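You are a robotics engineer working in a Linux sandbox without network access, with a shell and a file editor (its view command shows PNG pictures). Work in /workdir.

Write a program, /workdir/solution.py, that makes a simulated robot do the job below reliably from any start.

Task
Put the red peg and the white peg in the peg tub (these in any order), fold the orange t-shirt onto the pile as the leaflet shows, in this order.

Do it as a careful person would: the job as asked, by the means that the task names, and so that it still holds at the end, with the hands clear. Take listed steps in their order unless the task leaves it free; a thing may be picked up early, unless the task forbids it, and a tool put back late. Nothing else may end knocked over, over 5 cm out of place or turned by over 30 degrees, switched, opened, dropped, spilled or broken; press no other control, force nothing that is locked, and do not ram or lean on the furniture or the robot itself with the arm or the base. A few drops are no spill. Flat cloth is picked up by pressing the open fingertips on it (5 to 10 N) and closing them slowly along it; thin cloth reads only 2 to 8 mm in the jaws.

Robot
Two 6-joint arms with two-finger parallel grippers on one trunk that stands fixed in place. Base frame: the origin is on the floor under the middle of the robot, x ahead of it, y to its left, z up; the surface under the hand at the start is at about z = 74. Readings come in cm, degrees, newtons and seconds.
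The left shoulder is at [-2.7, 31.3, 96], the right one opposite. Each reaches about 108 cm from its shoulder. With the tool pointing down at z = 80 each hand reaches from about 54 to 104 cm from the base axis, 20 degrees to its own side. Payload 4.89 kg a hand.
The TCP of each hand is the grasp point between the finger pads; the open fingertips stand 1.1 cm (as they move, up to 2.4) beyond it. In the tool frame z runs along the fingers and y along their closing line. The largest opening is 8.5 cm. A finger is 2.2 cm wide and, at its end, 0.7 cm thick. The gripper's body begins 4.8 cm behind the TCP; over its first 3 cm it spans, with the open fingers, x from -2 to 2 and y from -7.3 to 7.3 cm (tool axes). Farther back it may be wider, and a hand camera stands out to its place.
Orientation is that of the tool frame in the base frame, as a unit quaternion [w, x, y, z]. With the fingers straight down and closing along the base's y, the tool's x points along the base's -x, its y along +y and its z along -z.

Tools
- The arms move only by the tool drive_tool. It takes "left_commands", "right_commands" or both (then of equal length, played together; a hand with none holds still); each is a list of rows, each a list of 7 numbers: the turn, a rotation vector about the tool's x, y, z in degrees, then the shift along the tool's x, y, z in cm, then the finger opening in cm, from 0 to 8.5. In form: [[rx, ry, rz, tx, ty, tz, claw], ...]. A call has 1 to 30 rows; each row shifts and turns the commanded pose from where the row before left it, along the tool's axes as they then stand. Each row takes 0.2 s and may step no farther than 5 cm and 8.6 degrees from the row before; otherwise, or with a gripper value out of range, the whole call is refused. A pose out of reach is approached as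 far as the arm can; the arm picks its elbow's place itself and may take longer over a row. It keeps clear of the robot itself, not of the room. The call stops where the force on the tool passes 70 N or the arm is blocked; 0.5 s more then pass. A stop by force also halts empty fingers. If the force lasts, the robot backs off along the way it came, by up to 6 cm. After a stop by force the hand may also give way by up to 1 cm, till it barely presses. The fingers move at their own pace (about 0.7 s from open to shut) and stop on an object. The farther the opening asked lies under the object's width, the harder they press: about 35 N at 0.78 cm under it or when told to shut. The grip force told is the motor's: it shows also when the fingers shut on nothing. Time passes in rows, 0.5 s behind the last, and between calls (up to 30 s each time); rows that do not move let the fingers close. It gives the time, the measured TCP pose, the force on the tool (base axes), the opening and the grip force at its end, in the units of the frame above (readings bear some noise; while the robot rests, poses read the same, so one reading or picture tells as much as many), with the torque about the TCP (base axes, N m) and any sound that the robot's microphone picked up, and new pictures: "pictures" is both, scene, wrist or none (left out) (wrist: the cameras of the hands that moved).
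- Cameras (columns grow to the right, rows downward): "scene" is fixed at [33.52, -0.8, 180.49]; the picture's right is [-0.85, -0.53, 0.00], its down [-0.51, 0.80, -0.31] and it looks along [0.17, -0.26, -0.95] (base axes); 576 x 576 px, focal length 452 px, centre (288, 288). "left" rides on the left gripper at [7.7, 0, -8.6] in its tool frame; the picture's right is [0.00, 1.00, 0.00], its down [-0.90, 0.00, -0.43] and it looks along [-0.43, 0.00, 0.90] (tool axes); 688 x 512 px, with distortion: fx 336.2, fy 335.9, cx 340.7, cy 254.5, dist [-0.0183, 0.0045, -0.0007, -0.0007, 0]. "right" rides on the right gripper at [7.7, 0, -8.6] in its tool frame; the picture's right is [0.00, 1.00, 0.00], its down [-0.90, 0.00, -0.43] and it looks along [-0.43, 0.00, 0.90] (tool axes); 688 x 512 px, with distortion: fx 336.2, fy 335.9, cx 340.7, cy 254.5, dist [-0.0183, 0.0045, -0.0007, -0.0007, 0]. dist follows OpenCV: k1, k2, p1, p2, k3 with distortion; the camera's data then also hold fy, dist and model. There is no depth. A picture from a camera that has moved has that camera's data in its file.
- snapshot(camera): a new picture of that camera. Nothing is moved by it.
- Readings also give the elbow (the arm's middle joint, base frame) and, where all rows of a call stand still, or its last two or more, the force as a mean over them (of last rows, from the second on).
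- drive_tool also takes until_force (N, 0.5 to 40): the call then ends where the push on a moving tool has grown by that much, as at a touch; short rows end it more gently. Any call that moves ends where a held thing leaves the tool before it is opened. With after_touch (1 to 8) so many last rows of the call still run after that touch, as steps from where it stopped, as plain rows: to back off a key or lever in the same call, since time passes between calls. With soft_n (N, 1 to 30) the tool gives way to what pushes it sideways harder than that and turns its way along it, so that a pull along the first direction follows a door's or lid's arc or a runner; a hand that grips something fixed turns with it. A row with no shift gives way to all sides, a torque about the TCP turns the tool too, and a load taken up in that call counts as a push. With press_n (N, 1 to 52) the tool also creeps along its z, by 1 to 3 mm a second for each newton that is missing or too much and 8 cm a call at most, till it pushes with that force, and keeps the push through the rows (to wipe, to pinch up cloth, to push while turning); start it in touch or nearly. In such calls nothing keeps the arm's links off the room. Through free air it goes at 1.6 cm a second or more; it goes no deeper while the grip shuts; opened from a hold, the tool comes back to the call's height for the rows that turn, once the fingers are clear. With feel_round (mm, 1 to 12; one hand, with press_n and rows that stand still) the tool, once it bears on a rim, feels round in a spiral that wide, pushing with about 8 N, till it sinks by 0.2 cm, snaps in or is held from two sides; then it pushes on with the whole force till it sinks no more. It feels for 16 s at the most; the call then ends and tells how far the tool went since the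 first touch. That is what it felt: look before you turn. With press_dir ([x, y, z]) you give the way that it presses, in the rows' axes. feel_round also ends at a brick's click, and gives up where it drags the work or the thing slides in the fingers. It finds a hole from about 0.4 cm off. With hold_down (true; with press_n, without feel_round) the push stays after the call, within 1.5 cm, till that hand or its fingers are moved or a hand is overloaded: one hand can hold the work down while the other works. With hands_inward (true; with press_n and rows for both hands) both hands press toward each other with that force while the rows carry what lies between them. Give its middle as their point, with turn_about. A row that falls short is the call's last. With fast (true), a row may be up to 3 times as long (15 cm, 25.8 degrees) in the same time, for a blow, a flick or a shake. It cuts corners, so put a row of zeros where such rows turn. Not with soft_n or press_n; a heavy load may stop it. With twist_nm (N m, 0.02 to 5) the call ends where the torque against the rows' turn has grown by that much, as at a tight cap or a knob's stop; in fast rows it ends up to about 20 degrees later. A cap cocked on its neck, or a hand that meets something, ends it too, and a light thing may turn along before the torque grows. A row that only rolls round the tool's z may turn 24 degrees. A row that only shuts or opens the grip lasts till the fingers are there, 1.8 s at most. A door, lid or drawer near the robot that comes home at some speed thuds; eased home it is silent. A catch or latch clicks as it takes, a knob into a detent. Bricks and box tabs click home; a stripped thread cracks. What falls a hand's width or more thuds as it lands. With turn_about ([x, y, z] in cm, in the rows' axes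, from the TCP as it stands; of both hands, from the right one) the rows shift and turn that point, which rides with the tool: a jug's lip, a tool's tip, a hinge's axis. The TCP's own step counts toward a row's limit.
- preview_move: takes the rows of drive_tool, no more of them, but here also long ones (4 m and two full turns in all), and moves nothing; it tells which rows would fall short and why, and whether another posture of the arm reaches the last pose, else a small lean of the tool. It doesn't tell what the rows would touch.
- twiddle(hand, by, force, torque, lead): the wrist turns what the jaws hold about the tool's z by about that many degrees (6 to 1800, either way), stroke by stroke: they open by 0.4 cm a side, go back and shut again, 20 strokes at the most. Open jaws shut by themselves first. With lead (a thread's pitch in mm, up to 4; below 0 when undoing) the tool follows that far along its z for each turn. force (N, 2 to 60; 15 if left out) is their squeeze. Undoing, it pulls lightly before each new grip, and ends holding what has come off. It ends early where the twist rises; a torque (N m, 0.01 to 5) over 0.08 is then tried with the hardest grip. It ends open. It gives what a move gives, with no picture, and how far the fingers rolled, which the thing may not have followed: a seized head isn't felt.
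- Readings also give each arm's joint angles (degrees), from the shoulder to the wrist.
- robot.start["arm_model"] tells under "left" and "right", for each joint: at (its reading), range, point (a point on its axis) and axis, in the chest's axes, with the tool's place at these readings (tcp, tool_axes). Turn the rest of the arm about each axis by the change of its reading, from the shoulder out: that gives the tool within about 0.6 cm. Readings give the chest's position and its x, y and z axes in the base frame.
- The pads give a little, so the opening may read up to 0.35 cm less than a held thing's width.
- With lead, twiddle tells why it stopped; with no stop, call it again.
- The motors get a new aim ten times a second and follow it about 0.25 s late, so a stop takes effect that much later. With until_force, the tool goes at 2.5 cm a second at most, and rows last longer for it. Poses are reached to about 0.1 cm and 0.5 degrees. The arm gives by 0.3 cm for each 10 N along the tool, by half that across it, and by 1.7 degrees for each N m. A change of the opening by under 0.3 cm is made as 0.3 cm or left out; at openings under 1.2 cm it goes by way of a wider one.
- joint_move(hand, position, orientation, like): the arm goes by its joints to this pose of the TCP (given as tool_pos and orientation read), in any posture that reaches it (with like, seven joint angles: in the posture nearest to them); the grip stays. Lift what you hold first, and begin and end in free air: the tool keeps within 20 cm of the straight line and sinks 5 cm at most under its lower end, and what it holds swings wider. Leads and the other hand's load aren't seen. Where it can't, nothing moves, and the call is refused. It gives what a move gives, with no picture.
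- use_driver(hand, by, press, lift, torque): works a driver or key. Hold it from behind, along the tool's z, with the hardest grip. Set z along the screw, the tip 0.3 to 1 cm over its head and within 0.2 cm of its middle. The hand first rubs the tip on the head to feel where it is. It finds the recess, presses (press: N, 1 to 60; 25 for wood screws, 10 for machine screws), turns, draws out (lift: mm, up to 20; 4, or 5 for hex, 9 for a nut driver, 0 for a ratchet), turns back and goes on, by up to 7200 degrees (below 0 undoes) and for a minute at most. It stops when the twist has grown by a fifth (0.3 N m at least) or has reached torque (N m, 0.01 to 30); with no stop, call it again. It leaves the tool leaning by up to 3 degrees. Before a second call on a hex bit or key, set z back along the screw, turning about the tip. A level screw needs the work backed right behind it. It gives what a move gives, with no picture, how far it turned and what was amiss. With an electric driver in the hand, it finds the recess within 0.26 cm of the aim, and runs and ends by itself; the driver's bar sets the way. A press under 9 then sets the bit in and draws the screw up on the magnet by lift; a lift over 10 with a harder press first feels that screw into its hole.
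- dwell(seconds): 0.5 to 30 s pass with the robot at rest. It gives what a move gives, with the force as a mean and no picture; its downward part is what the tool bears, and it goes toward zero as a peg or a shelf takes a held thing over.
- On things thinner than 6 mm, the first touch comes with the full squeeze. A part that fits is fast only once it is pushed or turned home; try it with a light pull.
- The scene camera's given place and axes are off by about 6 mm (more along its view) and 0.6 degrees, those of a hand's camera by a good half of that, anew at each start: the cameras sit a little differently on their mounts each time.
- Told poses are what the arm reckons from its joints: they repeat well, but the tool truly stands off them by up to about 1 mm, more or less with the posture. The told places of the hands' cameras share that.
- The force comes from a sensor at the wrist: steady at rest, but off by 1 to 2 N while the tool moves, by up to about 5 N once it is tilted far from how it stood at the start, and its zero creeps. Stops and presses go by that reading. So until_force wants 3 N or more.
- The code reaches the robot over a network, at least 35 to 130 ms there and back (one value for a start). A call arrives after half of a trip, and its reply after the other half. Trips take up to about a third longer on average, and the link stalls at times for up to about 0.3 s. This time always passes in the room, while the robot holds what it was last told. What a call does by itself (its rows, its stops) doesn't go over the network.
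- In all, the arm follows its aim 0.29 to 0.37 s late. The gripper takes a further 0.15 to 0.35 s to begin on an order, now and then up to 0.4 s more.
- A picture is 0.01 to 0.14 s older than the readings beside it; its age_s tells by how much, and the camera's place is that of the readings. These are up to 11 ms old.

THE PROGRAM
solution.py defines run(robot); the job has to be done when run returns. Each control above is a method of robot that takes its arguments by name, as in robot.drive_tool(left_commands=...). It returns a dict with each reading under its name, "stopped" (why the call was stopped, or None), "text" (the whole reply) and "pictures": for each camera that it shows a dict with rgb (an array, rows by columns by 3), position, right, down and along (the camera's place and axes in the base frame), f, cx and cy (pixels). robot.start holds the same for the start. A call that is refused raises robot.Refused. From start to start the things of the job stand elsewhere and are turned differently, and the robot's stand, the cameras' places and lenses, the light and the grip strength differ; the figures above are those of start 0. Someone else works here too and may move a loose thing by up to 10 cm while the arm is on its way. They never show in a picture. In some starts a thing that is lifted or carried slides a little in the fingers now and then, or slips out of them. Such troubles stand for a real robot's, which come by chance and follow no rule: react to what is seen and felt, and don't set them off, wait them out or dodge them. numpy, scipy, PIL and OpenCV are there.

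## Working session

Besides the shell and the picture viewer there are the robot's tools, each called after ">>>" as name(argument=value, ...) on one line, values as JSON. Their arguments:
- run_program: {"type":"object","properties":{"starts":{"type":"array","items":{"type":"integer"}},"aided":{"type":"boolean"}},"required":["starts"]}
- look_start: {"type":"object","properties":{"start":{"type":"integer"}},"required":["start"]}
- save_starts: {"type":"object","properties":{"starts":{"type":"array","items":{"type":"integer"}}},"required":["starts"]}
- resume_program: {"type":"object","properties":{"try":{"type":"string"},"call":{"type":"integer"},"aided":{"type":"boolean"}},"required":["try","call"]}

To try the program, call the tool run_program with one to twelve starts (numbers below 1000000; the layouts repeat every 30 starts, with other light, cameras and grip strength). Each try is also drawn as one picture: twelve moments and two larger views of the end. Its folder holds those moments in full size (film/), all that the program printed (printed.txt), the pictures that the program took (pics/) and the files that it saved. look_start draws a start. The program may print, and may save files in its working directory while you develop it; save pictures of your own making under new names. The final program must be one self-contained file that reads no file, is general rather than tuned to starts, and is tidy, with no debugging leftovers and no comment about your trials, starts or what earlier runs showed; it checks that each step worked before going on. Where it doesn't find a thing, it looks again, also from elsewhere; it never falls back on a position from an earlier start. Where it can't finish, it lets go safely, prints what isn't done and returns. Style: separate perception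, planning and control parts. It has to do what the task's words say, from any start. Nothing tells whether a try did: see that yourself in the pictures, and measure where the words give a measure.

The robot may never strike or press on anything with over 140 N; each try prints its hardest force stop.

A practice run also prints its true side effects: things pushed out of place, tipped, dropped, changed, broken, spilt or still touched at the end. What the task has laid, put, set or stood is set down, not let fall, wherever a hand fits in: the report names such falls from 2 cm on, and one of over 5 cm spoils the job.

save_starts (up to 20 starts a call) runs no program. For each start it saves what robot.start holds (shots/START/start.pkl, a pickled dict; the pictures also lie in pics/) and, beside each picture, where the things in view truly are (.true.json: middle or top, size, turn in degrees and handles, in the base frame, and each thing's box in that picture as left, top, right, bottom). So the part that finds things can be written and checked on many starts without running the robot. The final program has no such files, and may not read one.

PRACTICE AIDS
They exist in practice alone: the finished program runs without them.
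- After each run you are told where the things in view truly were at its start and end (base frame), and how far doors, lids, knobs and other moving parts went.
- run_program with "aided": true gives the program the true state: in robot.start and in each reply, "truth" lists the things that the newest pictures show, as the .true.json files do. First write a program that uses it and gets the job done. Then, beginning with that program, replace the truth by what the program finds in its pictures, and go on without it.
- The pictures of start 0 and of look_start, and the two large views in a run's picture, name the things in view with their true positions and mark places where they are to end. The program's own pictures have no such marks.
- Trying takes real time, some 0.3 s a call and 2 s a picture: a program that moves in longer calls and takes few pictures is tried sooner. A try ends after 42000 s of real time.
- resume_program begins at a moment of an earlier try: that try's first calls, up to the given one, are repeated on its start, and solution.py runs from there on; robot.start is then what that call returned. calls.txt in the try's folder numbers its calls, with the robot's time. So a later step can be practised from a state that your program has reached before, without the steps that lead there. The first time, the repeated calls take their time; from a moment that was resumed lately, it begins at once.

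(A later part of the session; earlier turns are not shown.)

```bash
cd /workdir; cat src/30_routes.py src/40_control.py
```

```text
# ---------------------------------------------------------------- planning: routes for the arms

TRAVEL_HEIGHT = 20.0
PITCHES = np.arange(-52, 53, 4.0)
# Leans, outward from the shoulder and across: a moderate one any way, a strong one only outward.
LEANS = np.array([(i + j / 2, j * 0.866) for i, j in product(range(-7, 8), repeat=2)]) * 11.0
LEANS = LEANS[np.linalg.norm(LEANS, axis=1) < np.where(LEANS[:, 0] > 1.7 * np.abs(LEANS[:, 1]), 73, 51)]

Stage = namedtuple('Stage', 'spots cost centres radii steady')
Choice = namedtuple('Choice', 'cost yaw skew keys')


@dataclass
class Key:
    """A place that the fingertips pass, turned by so much since the hold; as the cloth is flipped over
    (from 0 to 1), so is the hold's skew. The planner picks the lean: any ('free'), one about the
    closing line ('level') or the wished one ('fixed'), and changes it the less the steadier the key is."""
    point: np.ndarray
    height: float
    turn: float = 0.0
    flip: float = 0.0
    wish: np.ndarray = (0.0, 0.0)
    mode: str = 'free'
    steady: float = 1.0


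@dataclass
class Hold:
    """A place where a hand takes hold, the heading along which it closes, and by how much that may be skewed.
    With a tilt, the finger on the side of that heading stands lower than the other."""
    point: np.ndarray
    height: float
    closing: float
    opening: float
    slack: float = 45.0
    tilt: float = 0.0
    hover: float = 6.0

    def key(self, above, steady):
        return Key(self.point, self.height + above, wish=-self.tilt * towards(self.closing), mode='level', steady=steady)


@dataclass
class Move:
    """One way to do a step: a hold for each hand, the named legs that follow (name: hand: keys),
    where it leaves the thing, and how much less it is liked than the best way."""
    holds: dict
    legs: dict
    result: Frame
    penalty: float = 0.0
    senses: tuple = (1, -1)


@dataclass
class Plan:
    """A move with the spots of each hand for each leg, beginning with 'travel' and 'down'."""
    move: Move
    legs: dict
    cost: float


class Router:
    """Finds yaws and leans that keep both arms in reach, a gap apart and clear of the boxes.
    A hand with nothing to do rests so far outward."""

    def __init__(self, arms, boxes, gap, outward):
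        self.arms, self.boxes, self.gap, self.outward = arms, boxes, gap, outward

    def options(self, hand, key, yaw):
        """The spots that serve a key, with their costs and spheres."""
        arm, wish, across = self.arms[hand], np.asarray(key.wish, float), towards(yaw + 90)
        leans = {'fixed': wish[None], 'level': PITCHES[:, None] * towards(yaw) + wish @ across * across,
                 'free': LEANS @ Frame(0, arm.bearing(key.point)).axes}[key.mode]
        spots = np.column_stack([np.tile([*key.point, key.height, yaw], (len(leans), 1)), leans])
        cost, centres, radii = arm.posture(spots)
        cost += (np.linalg.norm(leans - wish, axis=1) / 30) ** 2
        bulk, reach = centres[:, :-FINGER_SPHERES], radii[:-FINGER_SPHERES]
        hits = bulk[:, :, 2] < reach + 1.0
        for box in self.boxes:
            hits |= np.hypot(box.distance(bulk[:, :, :2]), np.maximum(0, bulk[:, :, 2] - box.height)) < reach + 0.7
        fine = np.isfinite(cost) & ~hits.any(1)
        return Stage(spots[fine], cost[fine], centres[fine], radii, key.steady)

    @staticmethod
    def change(before, after):
        leans = (Frame(0, stage.spots[0, 3]).local(stage.spots[:, 4:]) for stage in (before, after))
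        return after.steady * (cdist(*leans) / 20) ** 2

    def alone(self, stages):
        """The least cost of one arm's way if the other arm weren't there."""
        if any(len(stage.spots) == 0 for stage in stages):
            return np.inf
        cost = stages[0].cost
        for before, after in zip(stages, stages[1:]):
            cost = (cost[:, None] + self.change(before, after)).min(0) + after.cost
        return cost.min()

    def crowding(self, left, right):
        count = len(left.radii)
        gap = cdist(left.centres.reshape(-1, 3), right.centres.reshape(-1, 3)).reshape(len(left.spots), count, -1, count)
        gap = ((gap - left.radii).min(3) - left.radii[:, None]).min(1)
        return np.where(gap < self.gap, np.inf, (np.maximum(0, self.gap + 3 - gap) / 2) ** 2)

    def together(self, left, right):
        """The cheapest ways of both arms through their stages: the cost and each arm's spots."""
        cost, trail = np.zeros((1, 1)), []
        for k in range(1, len(left)):
            by_left = cost[:, None, :] + self.change(left[k - 1], left[k])[:, :, None]
            by_right = by_left.min(0)[:, :, None] + self.change(right[k - 1], right[k])[None]
            trail.append((by_left.argmin(0), by_right.argmin(1)))
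            cost = by_right.min(1) + left[k].cost[:, None] + right[k].cost + self.crowding(left[k], right[k])
            if not np.isfinite(cost).any():
                return np.inf, None
        i, j = np.unravel_index(cost.argmin(), cost.shape)
        spots = []
        for k in range(len(left) - 1, 0, -1):
            spots.append((left[k].spots[i], right[k].spots[j]))
            from_left, from_right = trail[k - 1]
            j = from_right[i, j]
            i = from_left[i, j]
        return cost.min(), dict(zip(HANDS, np.array(spots[::-1]).transpose(1, 0, 2)))

    def untwist(self, tips, sense):
        """Places that take two hands round each other, from tips till each is on its own side."""
        line = tips[0, :2] - tips[1, :2]
        twist = wrap(heading(line) - self.arms['left'].ahead - 90)
        if abs(twist) > 150 and twist * sense < 0:
            twist += 360 * sense
        count = int(max(0, abs(twist) - 45) / 18 + 0.99)
        middle, height = tips[:, :2].mean(0), np.maximum(tips[:, 2], TRAVEL_HEIGHT)
        places = [np.column_stack([tips[:, :2], height])] if count or (tips[:, 2] < 13).any() else []
        for k in range(1, count + 1):
            half = towards(heading(line) - np.sign(twist) * 18 * k) * max(np.linalg.norm(line) / 2, min(13, 7 + 1.5 * k))
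            places.append(np.column_stack([[middle + half, middle - half], height]))
        return places

    def way(self, start, goal, sense):
        """Places of both hands' fingertips between start and goal."""
        first, last = self.untwist(start, sense), self.untwist(goal, sense)[::-1]
        p, q = ([start] + first)[-1], (last + [goal])[0]
        count = max(2, int(np.linalg.norm(q - p, axis=1).max() / 14) + 1)
        between = [p + (q - p) * k / count for k in range(1, count)]
        for place in between:
            place[:, 2] = np.maximum(place[:, 2], TRAVEL_HEIGHT)
        return np.array(first + between + last)

    def ranked(self, hand, start, way, choices):
        """The five best of one arm's choices, each with its least cost, its own cost and its stages."""
        first = choices[0].keys[0]
        gone = np.cumsum(np.linalg.norm(np.diff([start[:3], *way, [*first.point, first.height]], axis=0), axis=1) + 3)
        found = []
        for cost, yaw, skew, keys in choices:
            work = [self.options(hand, key, yaw + key.turn - 2 * skew * key.flip) for key in keys]
            if np.isfinite(self.alone(work)):
                yaws = start[3] + (yaw - start[3]) * gone / gone[-1]
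                stages = [Stage(start[None], np.zeros(1), None, None, 1.0)]
                stages += [self.options(hand, Key(tip[:2], tip[2], steady=0.5), y) for tip, y in zip(way, yaws)]
                found.append((cost + self.alone(stages + work), cost, stages + work))
        return sorted((entry for entry in found if np.isfinite(entry[0])), key=lambda entry: entry[0])[:5]

    def solve(self, start, choices, names, senses):
        """The cost and the spots for each leg; names tells to which leg each of the choices' keys belongs."""
        best = (np.inf, None)
        here = np.array([start[hand][:3] for hand in HANDS])
        goal = np.array([[*choices[hand][0].keys[0].point, choices[hand][0].keys[0].height] for hand in HANDS])
        for way in {way.tobytes(): way for way in (self.way(here, goal, sense) for sense in senses)}.values():
            ranked = [self.ranked(hand, start[hand], way[:, k], choices[hand]) for k, hand in enumerate(HANDS)]
            for left, right in sorted(product(*ranked), key=lambda pair: pair[0][0] + pair[1][0])[:10]:
                if left[0] + right[0] > best[0] - 1:
                    break
                cost, spots = self.together(left[2], right[2])
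                if cost + left[1] + right[1] < best[0]:
                    labels = np.array(['travel'] * len(way) + names)
                    best = (cost + left[1] + right[1],
                            {name: {hand: spots[hand][labels == name] for hand in HANDS} for name in dict.fromkeys(labels)})
        return best

    @staticmethod
    def staying(spot, count=1):
        return [Choice(0.0, spot[3], 0.0, [Key(spot[:2], spot[2], wish=spot[4:], mode='fixed', steady=0.5)] * count)]

    def travel(self, start, goals):
        """The legs that take the empty hands to goals, and a hand without one to rest; None if there are none."""
        choices = {hand: self.staying(goals.get(hand, self.arms[hand].rest(self.outward))) for hand in HANDS}
        return self.solve(start, choices, ['travel'], (1, -1))[1]

    @staticmethod
    def refined(move):
        """The legs with keys put into their long stretches, but for those that go at a set pace."""
        last = {hand: hold.key(0, 1) for hand, hold in move.holds.items()}
        legs = {}
        for name, leg in move.legs.items():
            legs[name] = {hand: [] for hand in leg}
            for keys in zip(*leg.values()):
                length = max(np.hypot(np.linalg.norm(key.point - last[hand].point), key.height - last[hand].height)
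                             + abs(key.turn - last[hand].turn) / 8 for hand, key in zip(leg, keys))
                count = 1 if keys[0].steady >= 30 else int(length / 12) + 1
                for hand, key in zip(leg, keys):
                    lines = {field: np.linspace(getattr(last[hand], field), getattr(key, field), count + 1)
                             for field in ('point', 'height', 'turn', 'flip', 'wish')}
                    legs[name][hand] += [replace(key, **{field: line[k] for field, line in lines.items()})
                                         for k in range(1, count + 1)]
                    last[hand] = key
        return legs

    def plan(self, start, move):
        """A plan for the move, or None."""
        legs = self.refined(move)
        names = ['travel', 'down'] + [name for name, leg in legs.items() for _ in next(iter(leg.values()))]
        choices = {hand: self.staying(arm.rest(self.outward), len(names)) for hand, arm in self.arms.items()}
        for hand, hold in move.holds.items():
            keys = [hold.key(hold.hover, 0.5), hold.key(0, 30)] + [key for leg in legs.values() for key in leg[hand]]
            bearing, choices[hand] = self.arms[hand].bearing(hold.point), []
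            for skew, quarter in product(np.unique(np.linspace(-hold.slack, hold.slack, 7)), (90, -90)):
                roll = wrap(hold.closing + quarter + skew - bearing)
                cost = (5 * skew / max(hold.slack, 30)) ** 2 + (roll / 130) ** 2
                choices[hand].append(Choice(cost, bearing + roll, skew, keys))
        cost, spots = self.solve(start, choices, names, move.senses)
        if spots is None:
            return None
        for name in spots.keys() - {'travel'}:
            spots[name] = {hand: spots[name][hand] for hand in move.holds}
        return Plan(move, spots, cost + move.penalty)

    def best_plan(self, start, moves):
        """The best plan for any of the moves, or None. A move is skipped once an easy plan for a better one is found."""
        best = None
        for move in sorted(moves, key=lambda move: move.penalty):
            if best is None or best.cost > move.penalty + 8:
                plan = self.plan(start, move)
                if plan and (best is None or plan.cost < best.cost):
                    best = plan
        return best

    def viewpoints(self, hands, centre, radius, height):
        """Hands and spots from which the hand's camera sees a disc over its fingers, the steepest first."""
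        for lean, hand in product((-10, 0, 8, 16, 24, 32, 40), hands):
            yaw = self.arms[hand].bearing(centre)
            spot = np.array([0, 0, 0, yaw, *(lean * towards(yaw))])
            tcp, turn = tool_poses(spot)
            slant = np.radians(lean + 10.5)
            away = max(24, radius * (2.5 * np.cos(slant) + np.sin(slant)))
            camera = np.append(centre - away * np.sin(slant) * towards(yaw), height + away * np.cos(slant))
            spot[:3] = camera - turn[0] @ HAND_CAMERA - tcp[0]
            spot[2] = max(spot[2], 14)
            if self.arms[hand].posture(spot)[0][0] < 1:
                yield hand, spot


# ---------------------------------------------------------------- control: the hands

class Hands:
    """Drives the arms through spots and takes pictures, in the work frame."""

    def __init__(self, robot):
        self.robot = robot
        self.reading = robot.start
        self.frame = Frame(np.zeros(2), 0.0)
        self.yaw = dict.fromkeys(HANDS, 0.0)
        self.opening = {hand: min(8.5, robot.start[hand + '_width']) for hand in HANDS}

    def set_frame(self, frame):
        self.yaw = {hand: yaw + self.frame.angle - frame.angle for hand, yaw in self.yaw.items()}
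        self.frame = frame

    def pose(self, hand):
        w, x, y, z = self.reading[hand + '_orientation']
        turn = Rotation.from_euler('z', -self.frame.angle, degrees=True) * Rotation.from_quat([x, y, z, w])
        return self.frame.place(self.reading[hand + '_tool_pos']), turn.as_matrix()

    def spots(self, hands=HANDS):
        return {hand: spot_of(*self.pose(hand), self.yaw[hand]) for hand in hands}

    def width(self, hand):
        return self.reading[hand + '_width']

    def steps(self, tracks, step, turn):
        """The tracks cut into steps that fit a row, the same number for each hand."""
        last, cut = self.spots(tracks), {hand: [] for hand in tracks}
        for goals in zip(*tracks.values()):
            for count in range(1, 200):
                lines = [np.linspace(last[hand], goal, count + 1) for hand, goal in zip(tracks, goals)]
                if all(np.linalg.norm(np.diff(p, axis=0), axis=1).max() <= step
                       and Rotation.from_matrix(t[:-1].transpose(0, 2, 1) @ t[1:]).magnitude().max() <= np.radians(turn)
                       for p, t in map(tool_poses, lines)):
                    break
            for hand, line in zip(tracks, lines):
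                cut[hand] += list(line[1:])
                last[hand] = line[-1]
        return cut

    def rows(self, hand, spots, opening):
        position, turn = self.pose(hand)
        rows = []
        for p, t in zip(*tool_poses(np.array(spots))):
            spin = Rotation.from_matrix(turn.T @ t).as_rotvec(degrees=True)
            rows.append([*map(float, spin), *map(float, turn.T @ (p - position)), float(opening)])
            position, turn = p, t
        return rows

    def can_follow(self, legs):
        """Whether the robot's own preview finds the legs in reach."""
        tracks = {hand: [spot] for hand, spot in self.spots().items()}
        for leg in legs.values():
            count = len(next(iter(leg.values())))
            for hand, track in tracks.items():
                track += list(leg[hand]) if hand in leg else track[-1:] * count
        chosen = np.unique(np.linspace(len(tracks['left']) - 1, 1, 30).round().astype(int))
        rows = {hand + '_commands': self.rows(hand, np.array(track)[chosen], self.opening[hand])
                for hand, track in tracks.items()}
        try:
            text = self.robot.preview_move(**rows)['text']
        except self.robot.Refused:
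            return True
        shortfalls = re.findall(r'short by ([\d.]+) cm and ([\d.]+) degrees', text)
        return all(float(cm) < 0.8 and float(degrees) < 4 for cm, degrees in shortfalls)

    def drive(self, rows, **how):
        try:
            self.reading = self.robot.drive_tool(**{hand + '_commands': rows[hand] for hand in rows}, **how)
        except self.robot.Refused as refusal:
            raise Trouble(f'a move was refused: {refusal}') from None
        for hand in rows:
            self.opening[hand] = rows[hand][-1][6]
        return self.reading['stopped']

    def follow(self, tracks, opening=None, step=4.9, rest=0, **how):
        """Goes through the spots. Tells whether it ended on a touch that was asked for."""
        cut = self.steps(tracks, *((14.9, 25.5) if how.get('fast') else (step, 8.5)))
        rows = {}
        for hand, spots in cut.items():
            spots += spots[-1:] * rest
            rows[hand] = self.rows(hand, spots, (opening or {}).get(hand, self.opening[hand]))
        count = len(next(iter(rows.values())))
        for first in range(0, count, 30):
            stopped = self.drive({hand: rows[hand][first:first + 30] for hand in rows}, **how)
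            for hand, spots in cut.items():
                near = spots[(first + min(count, first + 30)) // 2 if stopped else min(count, first + 30) - 1]
                self.yaw[hand] = spot_of(*self.pose(hand), near[3])[3]
            if stopped and 'until_force' in how and 'as much as was asked' in stopped:
                return True
            if stopped:
                raise Trouble(f'a move was stopped: {stopped}')
        for hand, spot in self.spots(cut).items():
            if np.linalg.norm((spot - cut[hand][-1])[:2 if 'press_n' in how else 3]) > 2.0:
                raise Trouble(f'the {hand} hand fell short')
        return False

    def grip(self, openings, **how):
        """Rows that only move the fingers; openings: hand: one opening for each row."""
        if self.drive({hand: [[0.0] * 6 + [float(w)] for w in openings[hand]] for hand in openings}, **how):
            raise Trouble(f'the grip was stopped: {self.reading["stopped"]}')

    def pinch(self, hands):
        """Presses the open fingertips on the cloth and closes them along it. Tells whether each hand has some."""
        self.grip({hand: [self.opening[hand]] * 2 + [self.opening[hand] / 2, 0, 0] for hand in hands}, press_n=7)
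        return all(self.width(hand) > 0.08 for hand in hands)

    def let_go(self, hands, opening, rise):
        self.grip({hand: [opening] * 2 for hand in hands})
        self.follow({hand: [spot + [0, 0, rise, 0, 0, 0]] for hand, spot in self.spots(hands).items()})

    def retrace(self, legs):
        """Goes back to where the legs begin, from the spot of theirs that is nearest."""
        tracks = {hand: np.concatenate([leg[hand] for leg in legs]) for hand in legs[0]}
        off = sum(np.linalg.norm(tracks[hand][:, :3] - spot[:3], axis=1) for hand, spot in self.spots(tracks).items())
        self.follow({hand: track[max(0, off.argmin() - 1)::-1] for hand, track in tracks.items()}, step=3.5)

    def picture(self, camera):
        """A new picture, with its camera's place and axes in the work frame."""
        picture = dict(self.robot.snapshot(camera=camera)['pictures'][camera])
        picture.update({axis: self.frame.direction(picture[axis]) for axis in ('right', 'down', 'along')},
                       position=self.frame.place(picture['position']), on_hand=camera in HANDS)
        return picture
```

```bash
cd /workdir; cat src/50_job.py dev/instr.py
```

```text
# ---------------------------------------------------------------- control: the job

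# The gap between the arms and how far outward an idle one rests, tried in this order.
CAUTION = ((2.5, 40), (4.0, 15), (5.5, 65))
LEAFLET = Box(Frame(np.array([70., 25.]), 0), np.array([15., 32.]), 27)
PACE = {'lift': {}, 'back': {'step': 3, 'rest': 4}, 'swing': {'fast': True}, 'lay': {'step': 3.5}}


class Job:
    def __init__(self, robot):
        self.hands = Hands(robot)
        self.arms = {hand: Arm(hand, self.hands.frame) for hand in HANDS}
        self.boxes = {}
        self.pile_place = self.place = self.middle = None
        self.shirt_angle = 0.0

    # ---- moving and looking

    def checked(self, search, legs_of):
        """What search finds with the least caution that the robot's preview accepts, else the first it finds."""
        first = None
        for gap, outward in CAUTION:
            found = search(Router(self.arms, list(self.boxes.values()), gap, outward), self.hands.spots())
            if found and self.hands.can_follow(legs_of(found)):
                return found
            first = first or found
            if not first and outward == CAUTION[1][1]:
                break
        return first

    def go(self, goals):
        """Takes the empty hands to goals, or to rest. Tells whether there was a way."""
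        legs = self.checked(lambda router, start: router.travel(start, goals), lambda legs: legs)
        if legs:
            self.hands.follow(legs['travel'], opening=dict.fromkeys(goals, 8.5))
        return bool(legs)

    def approach(self, moves):
        """Plans the best of the moves and takes the hands over its holds."""
        moves = list(moves)
        plan = self.checked(lambda router, start: router.best_plan(start, moves), lambda plan: plan.legs)
        if plan is None:
            raise Trouble('it is out of reach')
        self.hands.follow(plan.legs['travel'], opening={hand: hold.opening for hand, hold in plan.move.holds.items()})
        return plan

    def view(self, centre, radius, height, hands=HANDS):
        """A picture of a disc by a hand's camera, or None."""
        hands = sorted(hands, key=lambda hand: self.arms[hand].distance(centre))
        for hand, spot in Router(self.arms, [], *CAUTION[0]).viewpoints(hands, np.asarray(centre), radius, height):
            if self.go({hand: spot}):
                return self.hands.picture(hand)
        return None

    def look(self, name, find, centre, radius, height=0.0, hands=HANDS):
        """What find makes of a picture of a disc; failing that, of pictures from farther off and from either side."""
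        for wider, eyes in ((0, hands), (6, hands[:1]), (6, hands[-1:]), (14, hands)):
            picture = self.view(centre, radius + wider, height, eyes)
            found = None if picture is None else find(picture)
            if found is not None:
                return found
        raise Trouble(f'the {name} was not found')

    @staticmethod
    def until(name, look, done, act, tries):
        """Looks and acts in turn till the step is seen to be done; gives what was seen last."""
        TAG[0] = name
        seen = look()
        for _ in range(tries):
            if done(seen):
                break
            try:
                act(seen)
            except Trouble as trouble:
                print(f'{name}: {trouble}')
            seen = look()
        if not done(seen):
            if V.get('go_on', 1) and name[:4] in ('fold', 'stac'):
                print('TROUBLE going on after', name)
                return seen
            raise Trouble(f'{name} did not work')
        return seen

    # ---- the table

    def set_frame(self, inner):
        """Works from now on in a frame that is given in the present one."""
        frame = Frame(self.hands.frame.outer(inner.origin), self.hands.frame.angle + inner.angle)
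        self.pile_place, self.place = inner.local([self.pile_place, self.place])
        self.hands.set_frame(frame)
        self.arms = {hand: Arm(hand, frame) for hand in HANDS}

    def survey(self):
        for outward in (40, 65, 15):
            self.go({hand: arm.rest(outward) for hand, arm in self.arms.items()})
            layout = find_layout(self.hands.picture('scene'))
            if layout:
                break
        else:
            raise Trouble('the pile and the shirt were not found')
        self.pile_place, self.place, frame = layout
        self.set_frame(frame)
        self.boxes = {'leaflet': LEAFLET, 'heap': Box(Frame(self.place, 0), np.array([3.5, 3.5]), 10)}
        self.set_frame(self.look('edge of the table', lambda picture: table_frame(picture, self.pile_place, 0, 4),
                                 (8, 5), 26))
        self.see_pile()

    def see_pile(self):
        pile = self.look('pile', lambda picture: find_pile(picture, self.pile_place), self.pile_place, 16, PILE_HEIGHT)
        self.boxes['pile'], self.pile_place = pile, pile.frame.origin
        return pile

    def see_tub(self):
        """The tub, and the colours of the pegs that are in it."""
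        def find(picture):
            tub = find_tub(picture, near)
            return tub and (tub, [colour for colour in PEGS if peg_in_tub(picture, colour, tub)])

        if 'tub' in self.boxes:
            near = self.boxes['tub'].frame.origin
        else:
            near = self.pile_place + [22, 0]
            near = self.look('tub', find, near, 22, TUB_HEIGHT)[0].frame.origin
        self.boxes['tub'], pegs = self.look('tub', find, near, 11, TUB_HEIGHT)
        return self.boxes['tub'], pegs

    # ---- the pegs

    def see_peg(self, colour):
        """A peg's frame and the height of what it lies on: the pile or, if it has left that, the table."""
        pile, tub = self.boxes['pile'], self.boxes['tub']
        round_pile = [pile.frame.outer(place) for place in ((16, 0), (0, 14), (0, -14), (16, 16), (16, -16))]
        for centre, radius in [(pile.frame.origin, 13), *((place, 15) for place in round_pile), (pile.frame.origin, 18)]:
            picture = self.view(centre, radius, PILE_HEIGHT)
            for floor in (PILE_HEIGHT, 0.0) if picture else ():
                peg = find_peg(picture, colour, centre, radius, floor)
                if peg and (pile.distance(peg.origin) == 0) == (floor > 0) and tub.distance(peg.origin) > 0:
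                    return peg, floor
        raise Trouble(f'the {colour} peg was not found')

    def move_peg(self, colour, tub):
        peg, floor = self.see_peg(colour)
        plan = self.approach(peg_moves(peg, floor, tub, PEGS[colour]))
        (hand,), legs = plan.move.holds, plan.legs
        opening = PEG_OPENING
        try:
            self.hands.follow(legs['down'], until_force=5)
            there = find_peg(self.hands.picture(hand), colour, peg.origin, 1.5, floor, peg.angle + np.array([-8, 0, 8]))
            if there is None or self.hands.spots()[hand][2] > floor + 1.0:
                raise Trouble('the peg is not between the fingers')
            self.hands.grip({hand: [0.8] * 3})
            if not 1.1 < self.hands.width(hand) < 2.3:
                raise Trouble('the fingers did not get the peg')
            self.carry_peg(hand, legs, tub)
            opening = self.hands.width(hand) + 0.9
        finally:
            self.hands.let_go([hand], opening, 9)

    def carry_peg(self, hand, legs, tub):
        """Lowers the peg into the tub; if the tub isn't there any more, back to where it was taken."""
        self.hands.follow(legs['carry'])
        shift = tub_shift(self.hands.picture(hand), tub)
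        if shift is None or np.linalg.norm(shift) < 2:
            self.hands.follow(legs['lower'], until_force=5)
            if self.hands.spots()[hand][2] < 2.8:
                return
        self.hands.follow({hand: legs['carry'][hand][::-1]})
        self.hands.follow(legs['down'], until_force=5)
        raise Trouble('the way into the tub is not free')

    def stow_pegs(self):
        def move_next(seen):
            tub, stowed = seen
            self.move_peg(next(colour for colour in PEGS if colour not in stowed), tub)

        self.until('stowing the pegs', self.see_tub, lambda seen: len(seen[1]) == len(PEGS), move_next, 9)

    # ---- the shirt

    def see_shirt(self, along, radius, height, hands=HANDS):
        """The shirt's points; its middle is expected so far along from its place."""
        centre = self.place + along * towards(self.shirt_angle)
        return self.look('shirt', lambda picture: find_shirt(picture, centre, height), centre, radius, height, hands)

    def measure(self, length, radius, height, straight, guide=None):
        shirt = Outline(self.see_shirt(length / 2, radius, height), self.shirt_angle, straight, guide)
        self.place, self.shirt_angle = shirt.frame.origin, shirt.frame.angle
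        return shirt

    def handle(self, moves):
        """Pinches the cloth, does the best of the moves and lets go; after trouble, where it took hold."""
        plan = self.approach(moves)
        holds, legs = plan.move.holds, {name: leg for name, leg in plan.legs.items() if name != 'travel'}
        self.hands.follow(legs['down'], step=3.1)
        try:
            if not self.hands.pinch(holds):
                raise Trouble('the fingers did not get the cloth')
            for name in plan.move.legs:
                if name == 'spread':
                    self.spread(legs)
                else:
                    self.hands.follow(legs[name], **PACE[name])
            self.place, self.shirt_angle = plan.move.result.origin, plan.move.result.angle
        except Trouble:
            self.hands.retrace(list(legs.values()))
            raise
        finally:
            self.hands.let_go(holds, 3.6, 7)

    def spread(self, legs):
        """Parts the hands till the cloth is taut, and makes them keep a little less than that span."""
        self.hands.follow(legs['spread'], until_force=3.5)
        spots = self.hands.spots()
        more = min(2.0, spots['left'][1] - spots['right'][1] - 1 - SLEEVE_SPAN)
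        legs['lay'] = {hand: legs['lay'][hand] + [0, SIDE[hand] * more / 2, 0, 0, 0, 0] for hand in HANDS}

    def open_heap(self):
        def see():
            if 'heap' not in self.boxes:
                return self.see_shirt(8, 27, 0.8)
            return common(*(self.see_shirt(0, 20, 0.8, (hand,)) for hand in HANDS))

        def lift(points):
            self.boxes['heap'] = replace(self.boxes.get('heap', heap), frame=Frame(points.mean(0), 0))
            self.handle([*sleeve_moves(points, self.middle),
                         *(replace(move, penalty=60) for move in fetch_moves(points, self.middle))])
            del self.boxes['heap']

        heap = self.boxes['heap']
        self.until('spreading the sleeves', see, lambda points: np.ptp(points[:, 1]) > 35, lift, 4)
        self.boxes.pop('heap', None)

    def lay_flat(self):
        def is_flat(points):
            try:
                return Outline(points, 0, 22.5).lies_open()
            except Trouble:
                return False

        reach = min(arm.distance((36, self.middle + 10)) for arm in self.arms.values())
        hem = 2.3 if reach < 100 else 0.8
        points = self.until('laying the shirt flat', lambda: self.see_shirt(20, 28, 0.4), is_flat,
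                            lambda points: self.handle(hem_moves(points, self.middle, hem)), 3)
        return Outline(points, 0, 22.5)

    def fold_side(self, shirt, side, guide):
        """Folds one side in, going by the other side, which lies so far to the left of the middle line."""
        half_width = self.boxes['pile'].half[1] - 0.15

        def fold(shirt):
            self.handle(side_moves(shirt, side, half_width, self.pulls(shirt, half_width) if side < 0 else (0,)))

        self.place, self.shirt_angle = shirt.frame.origin, shirt.frame.angle
        return self.until('folding a side in', lambda: self.measure(shirt.length, 27, 0.5, 22.5, guide),
                          lambda shirt: not overhangs(shirt, side, half_width), fold, 3)

    def pulls(self, shirt, half_width):
        """By how much the shirt may be drawn to the right as that side is folded, so that the left one is in reach."""
        room = shirt.frame.origin[1] - half_width - self.left_of_things() - 2.5
        sleeve = shirt.frame.outer(extreme(shirt.points, (0, 1)))
        pulls = [pull for pull in (0, room / 2, room) if (pull == 0 or pull > 3)
                 and min(arm.distance(sleeve - [0, pull]) for arm in self.arms.values()) < 102]
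        return pulls or [room if room > 3 else 0]

    def left_of_things(self):
        return max(self.boxes['pile'].corners[:, 1].max(), self.boxes['tub'].corners[:, 1].max() - 1.8)

    def fold_hem(self, strip):
        length = 2 * self.boxes['pile'].half[0] - 0.5
        return self.until('folding the hem up', lambda: self.measure(length + 8, 24, 1.2, 35),
                          lambda shirt: shirt.length < length + 5,
                          lambda shirt: self.handle(hem_up_moves(shirt, length)), 2)

    def spin(self, packet):
        plan = self.approach(spin_moves(packet, self.middle))
        (hand,) = plan.move.holds
        self.hands.follow(plan.legs['down'], step=3.1)
        try:
            self.hands.grip({hand: [8.5] * 2}, press_n=V.get('press', 4))
            leg = plan.legs['spin'][hand].copy()
            leg[:, 2] = self.hands.spots()[hand][2]
            self.hands.follow({hand: leg}, press_n=V.get('press', 4))
        finally:
            self.hands.let_go([hand], 8.5, 7)
        self.place, self.shirt_angle = plan.move.result.origin, plan.move.result.angle

    def stack(self, packet):
        pile = self.see_pile()
        if V.get('spin') == 1:
            TAG[0] = 'spin'
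            self.spin(packet)
        if V.get('spin') == 2:
            TAG[0] = 'spin'
            self.handle(turn_moves(packet, self.middle, self.arms))

        def see():
            on_pile = pile.distance(self.place + 11 * towards(self.shirt_angle)) == 0
            return self.measure(packet.length, 18, 1.5 + pile.height * on_pile, 20)

        def on_pile(shirt):
            return pile.distance(shirt.frame.outer([shirt.length / 2, 0])) == 0

        self.until('stacking the shirt', see, on_pile, lambda shirt: self.handle(stack_moves(shirt, pile)), 2)

    def fold_shirt(self):
        self.see_pile()
        self.middle = self.left_of_things() + 24.8
        self.open_heap()
        shirt = self.lay_flat()
        shirt = self.fold_side(shirt, -1, shirt.width / 2)
        folded = np.nanmedian(extents(shirt.points, 0, np.arange(3, 22.5))[0])
        shirt = self.fold_side(shirt, 1, folded)
        self.stack(self.fold_hem(shirt))


PEGS = {'white': -1, 'red': 1}


def run(robot):
    job = Job(robot)
    to_do = {'put the pegs in the tub': job.stow_pegs, 'fold the shirt onto the pile': job.fold_shirt}
    try:
        job.survey()
        for name, step in list(to_do.items()):
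            step()
            del to_do[name]
    except Trouble as trouble:
        print(f'Not done: {"; ".join(to_do)} ({trouble}).')
    try:
        job.go({})
    except Trouble as trouble:
        print(f'The hands could not be drawn back ({trouble}).')


# ---- dev only
import time, pickle, traceback
LOG=open('log.txt','w'); T0=time.time()
def print(*a):
    LOG.write(' '.join(str(x) for x in a)+'\n'); LOG.flush()
def r1(x): return np.round(np.array(x,float),1).tolist()
_drive=Hands.drive
def drive(s,rows,**how):
    st=_drive(s,rows,**how); S=s.spots(rows)
    print(f"  t={s.reading['time']:.1f} real={time.time()-T0:.0f} n={len(next(iter(rows.values())))} {how or ''} {'STOP '+str(st) if st else ''}",*[f"{h[0]}:{r1(S[h])} w={s.width(h)} F={s.reading[h+'_wrist_force']}" for h in rows])
    if 'short' in s.reading.get('text',''): print('   TEXT',s.reading['text'][:400])
    return st
Hands.drive=drive
NPIC=[0]; TRUTH={}; TAG=['survey']; V={}
SHORT={'stowing the pegs':'peg','spreading the sleeves':'s1','laying the shirt flat':'s2','folding a side in':'s3','folding the hem up':'s4','stacking the shirt':'s5'}
def picture(s,camera,name=''):
    r=s.robot.snapshot(camera=camera); p=dict(r['pictures'][camera])
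    p.update({axis:s.frame.direction(p[axis]) for axis in ('right','down','along')},position=s.frame.place(p['position']),on_hand=camera in HANDS)
    tr={}
    for o in r.get('truth') or []:
        d={k:(s.frame.place(v) if k in('centre','neck','top') else [s.frame.place(c) for c in v] if k.endswith('corners') else v-s.frame.angle if k=='yaw' else v) for k,v in o.items()}
        n=o['name']
        if 'centre' not in o: n+=' top'
        elif n.startswith('folded'): n='pile' if o['centre'][2]>76 else 'pile0'
        tr[n]=d
    TRUTH.update(tr); NPIC[0]+=1; name=SHORT.get(TAG[0],TAG[0])+name; print('   picture',NPIC[0],name,camera)
    if 'orange t-shirt' in tr and name[0]=='s' and name!='survey': print('   truth',name,{k:(r1(v) if k!='lies_open' else v) for k,v in tr['orange t-shirt'].items() if k not in('name','box')})
    if not MOCK: pickle.dump(dict(p,truth=tr,frame=(s.frame.origin,s.frame.angle),time=r.get('time'),spots=s.spots()),open(f'p{NPIC[0]:03d}_{name}_{camera}.pkl','wb'))
    return p
Hands.picture=picture; MOCK=[]
def hook(cls,name):
    def deco(f):
        old=getattr(cls,name); setattr(cls,name,lambda s,*a,**k:f(old,s,*a,**k))
    return deco
@hook(Hands,'can_follow')
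def _(old,s,legs):
    pm=s.robot.preview_move; said=[]
    class R:
        Refused=s.robot.Refused
        def preview_move(_,**k):
            try: r=pm(**k)
            except R.Refused as e: print('   PREVIEW refused',e); raise
            if 'every row is in reach' not in r['text']: print('   PREVIEW',r['text'][:700])
            return r
    robot,s.robot=s.robot,R()
    try: return old(s,legs)
    finally: s.robot=robot
@hook(Router,'best_plan')
def _(old,s,start,moves):
    t=time.time(); p=old(s,start,moves)
    print('   plan',SHORT.get(TAG[0],TAG[0]),s.gap,*(('cost',round(p.cost,1),'pen',round(p.move.penalty,1),{h[0]:r1([*k.point,k.closing]) for h,k in p.move.holds.items()}) if p else ('NONE',)),f'{time.time()-t:.1f}s'); LAST[0]=p or LAST[0]; return p
LAST=[None]
@hook(Job,'approach')
def _(old,s,moves):
    p=old(s,moves); LAST[0]=p
    if MOCK: MOCK[0].planned(p,s)
    return p
@hook(Hands,'pinch')
def _(old,s,hands):
    if V.get('pics',1) and not MOCK:
        for h in hands: s.picture(h,'x0')
    if V.get('scoop') and TAG[0][:4] in ('fold','stac'):
        rows={}
        for h in hands:
            w=s.opening[h]; k=np.sign(s.pose(h)[1][:2,1]@-towards(LAST[0].move.holds[h].closing))
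            rows[h]=[[0.]*6+[w]]*2+[[0,0,0,0,float(k*w/6),0,float(w*(2-i)/3)] for i in range(3)]+[[0.]*7]*2
        if s.drive(rows,press_n=7): raise Trouble('scoop stopped')
        ok=all(s.width(h)>.08 for h in hands)
    else: ok=old(s,hands)
    if V.get('pics',1) and not MOCK:
        for h in hands: s.picture(h,'x1')
    return ok
@hook(Hands,'let_go')
def _(old,s,hands,opening,rise):
    if V.get('pics',1) and not MOCK and TAG[0][:4]!='stow':
        for h in hands: s.picture(h,'x2')
    old(s,hands,opening,rise)
    if MOCK: MOCK[0].done(LAST[0],s)
@hook(Hands,'follow')
def _(old,s,tracks,*a,**k):
    r=old(s,tracks,*a,**k)
    if not MOCK and LAST[0] and TAG[0][:4]=='stac' and tracks is LAST[0].legs.get('lift'):
        for c in ('scene',*tracks): s.picture(c,'hang')
    return r
@hook(Job,'measure')
def _(old,s,*a,**k):
    o=old(s,*a,**k); r,l=extents(o.points,0,np.arange(2,o.length-1,4.))
    print('MEAS',SHORT.get(TAG[0],TAG[0]),r1(o.frame.origin),round(o.frame.angle,1),'len',r1(o.length),'\n     left',r1(l),'\n     right',r1(r)); return o
@hook(Job,'see_pile')
def _(old,s):
    p=old(s); print('PILE',r1(p.frame.origin),r1(p.frame.angle),r1(2*p.half),'true',*([r1(TRUTH['pile']['centre']),r1(wrap(TRUTH['pile']['yaw']+90,180))] if 'pile' in TRUTH else [])); return p
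@hook(Job,'see_peg')
def _(old,s,c):
    p,f=old(s,c); T=TRUTH.get(c+' peg'); print('PEG',c,r1(p.origin),r1(p.angle),f,'true',*([r1(T['centre']),r1(T['yaw'])] if T else [])); return p,f
@hook(Job,'survey')
def _(old,s):
    old(s); k=min(LAY,key=lambda k:np.linalg.norm(s.hands.frame.outer(s.place)-LAY[k][3])+np.linalg.norm(s.hands.frame.outer(s.pile_place)-LAY[k][4]))
    V.update(VAR.get(k,{})); print('LAYOUT',k,V,'frame',r1(s.hands.frame.angle),'arms',[r1(a.base[:2]) for a in s.arms.values()])
_run=run
def run(robot):
    try: _run(robot)
    except Exception: print(traceback.format_exc())
    print('END')
```

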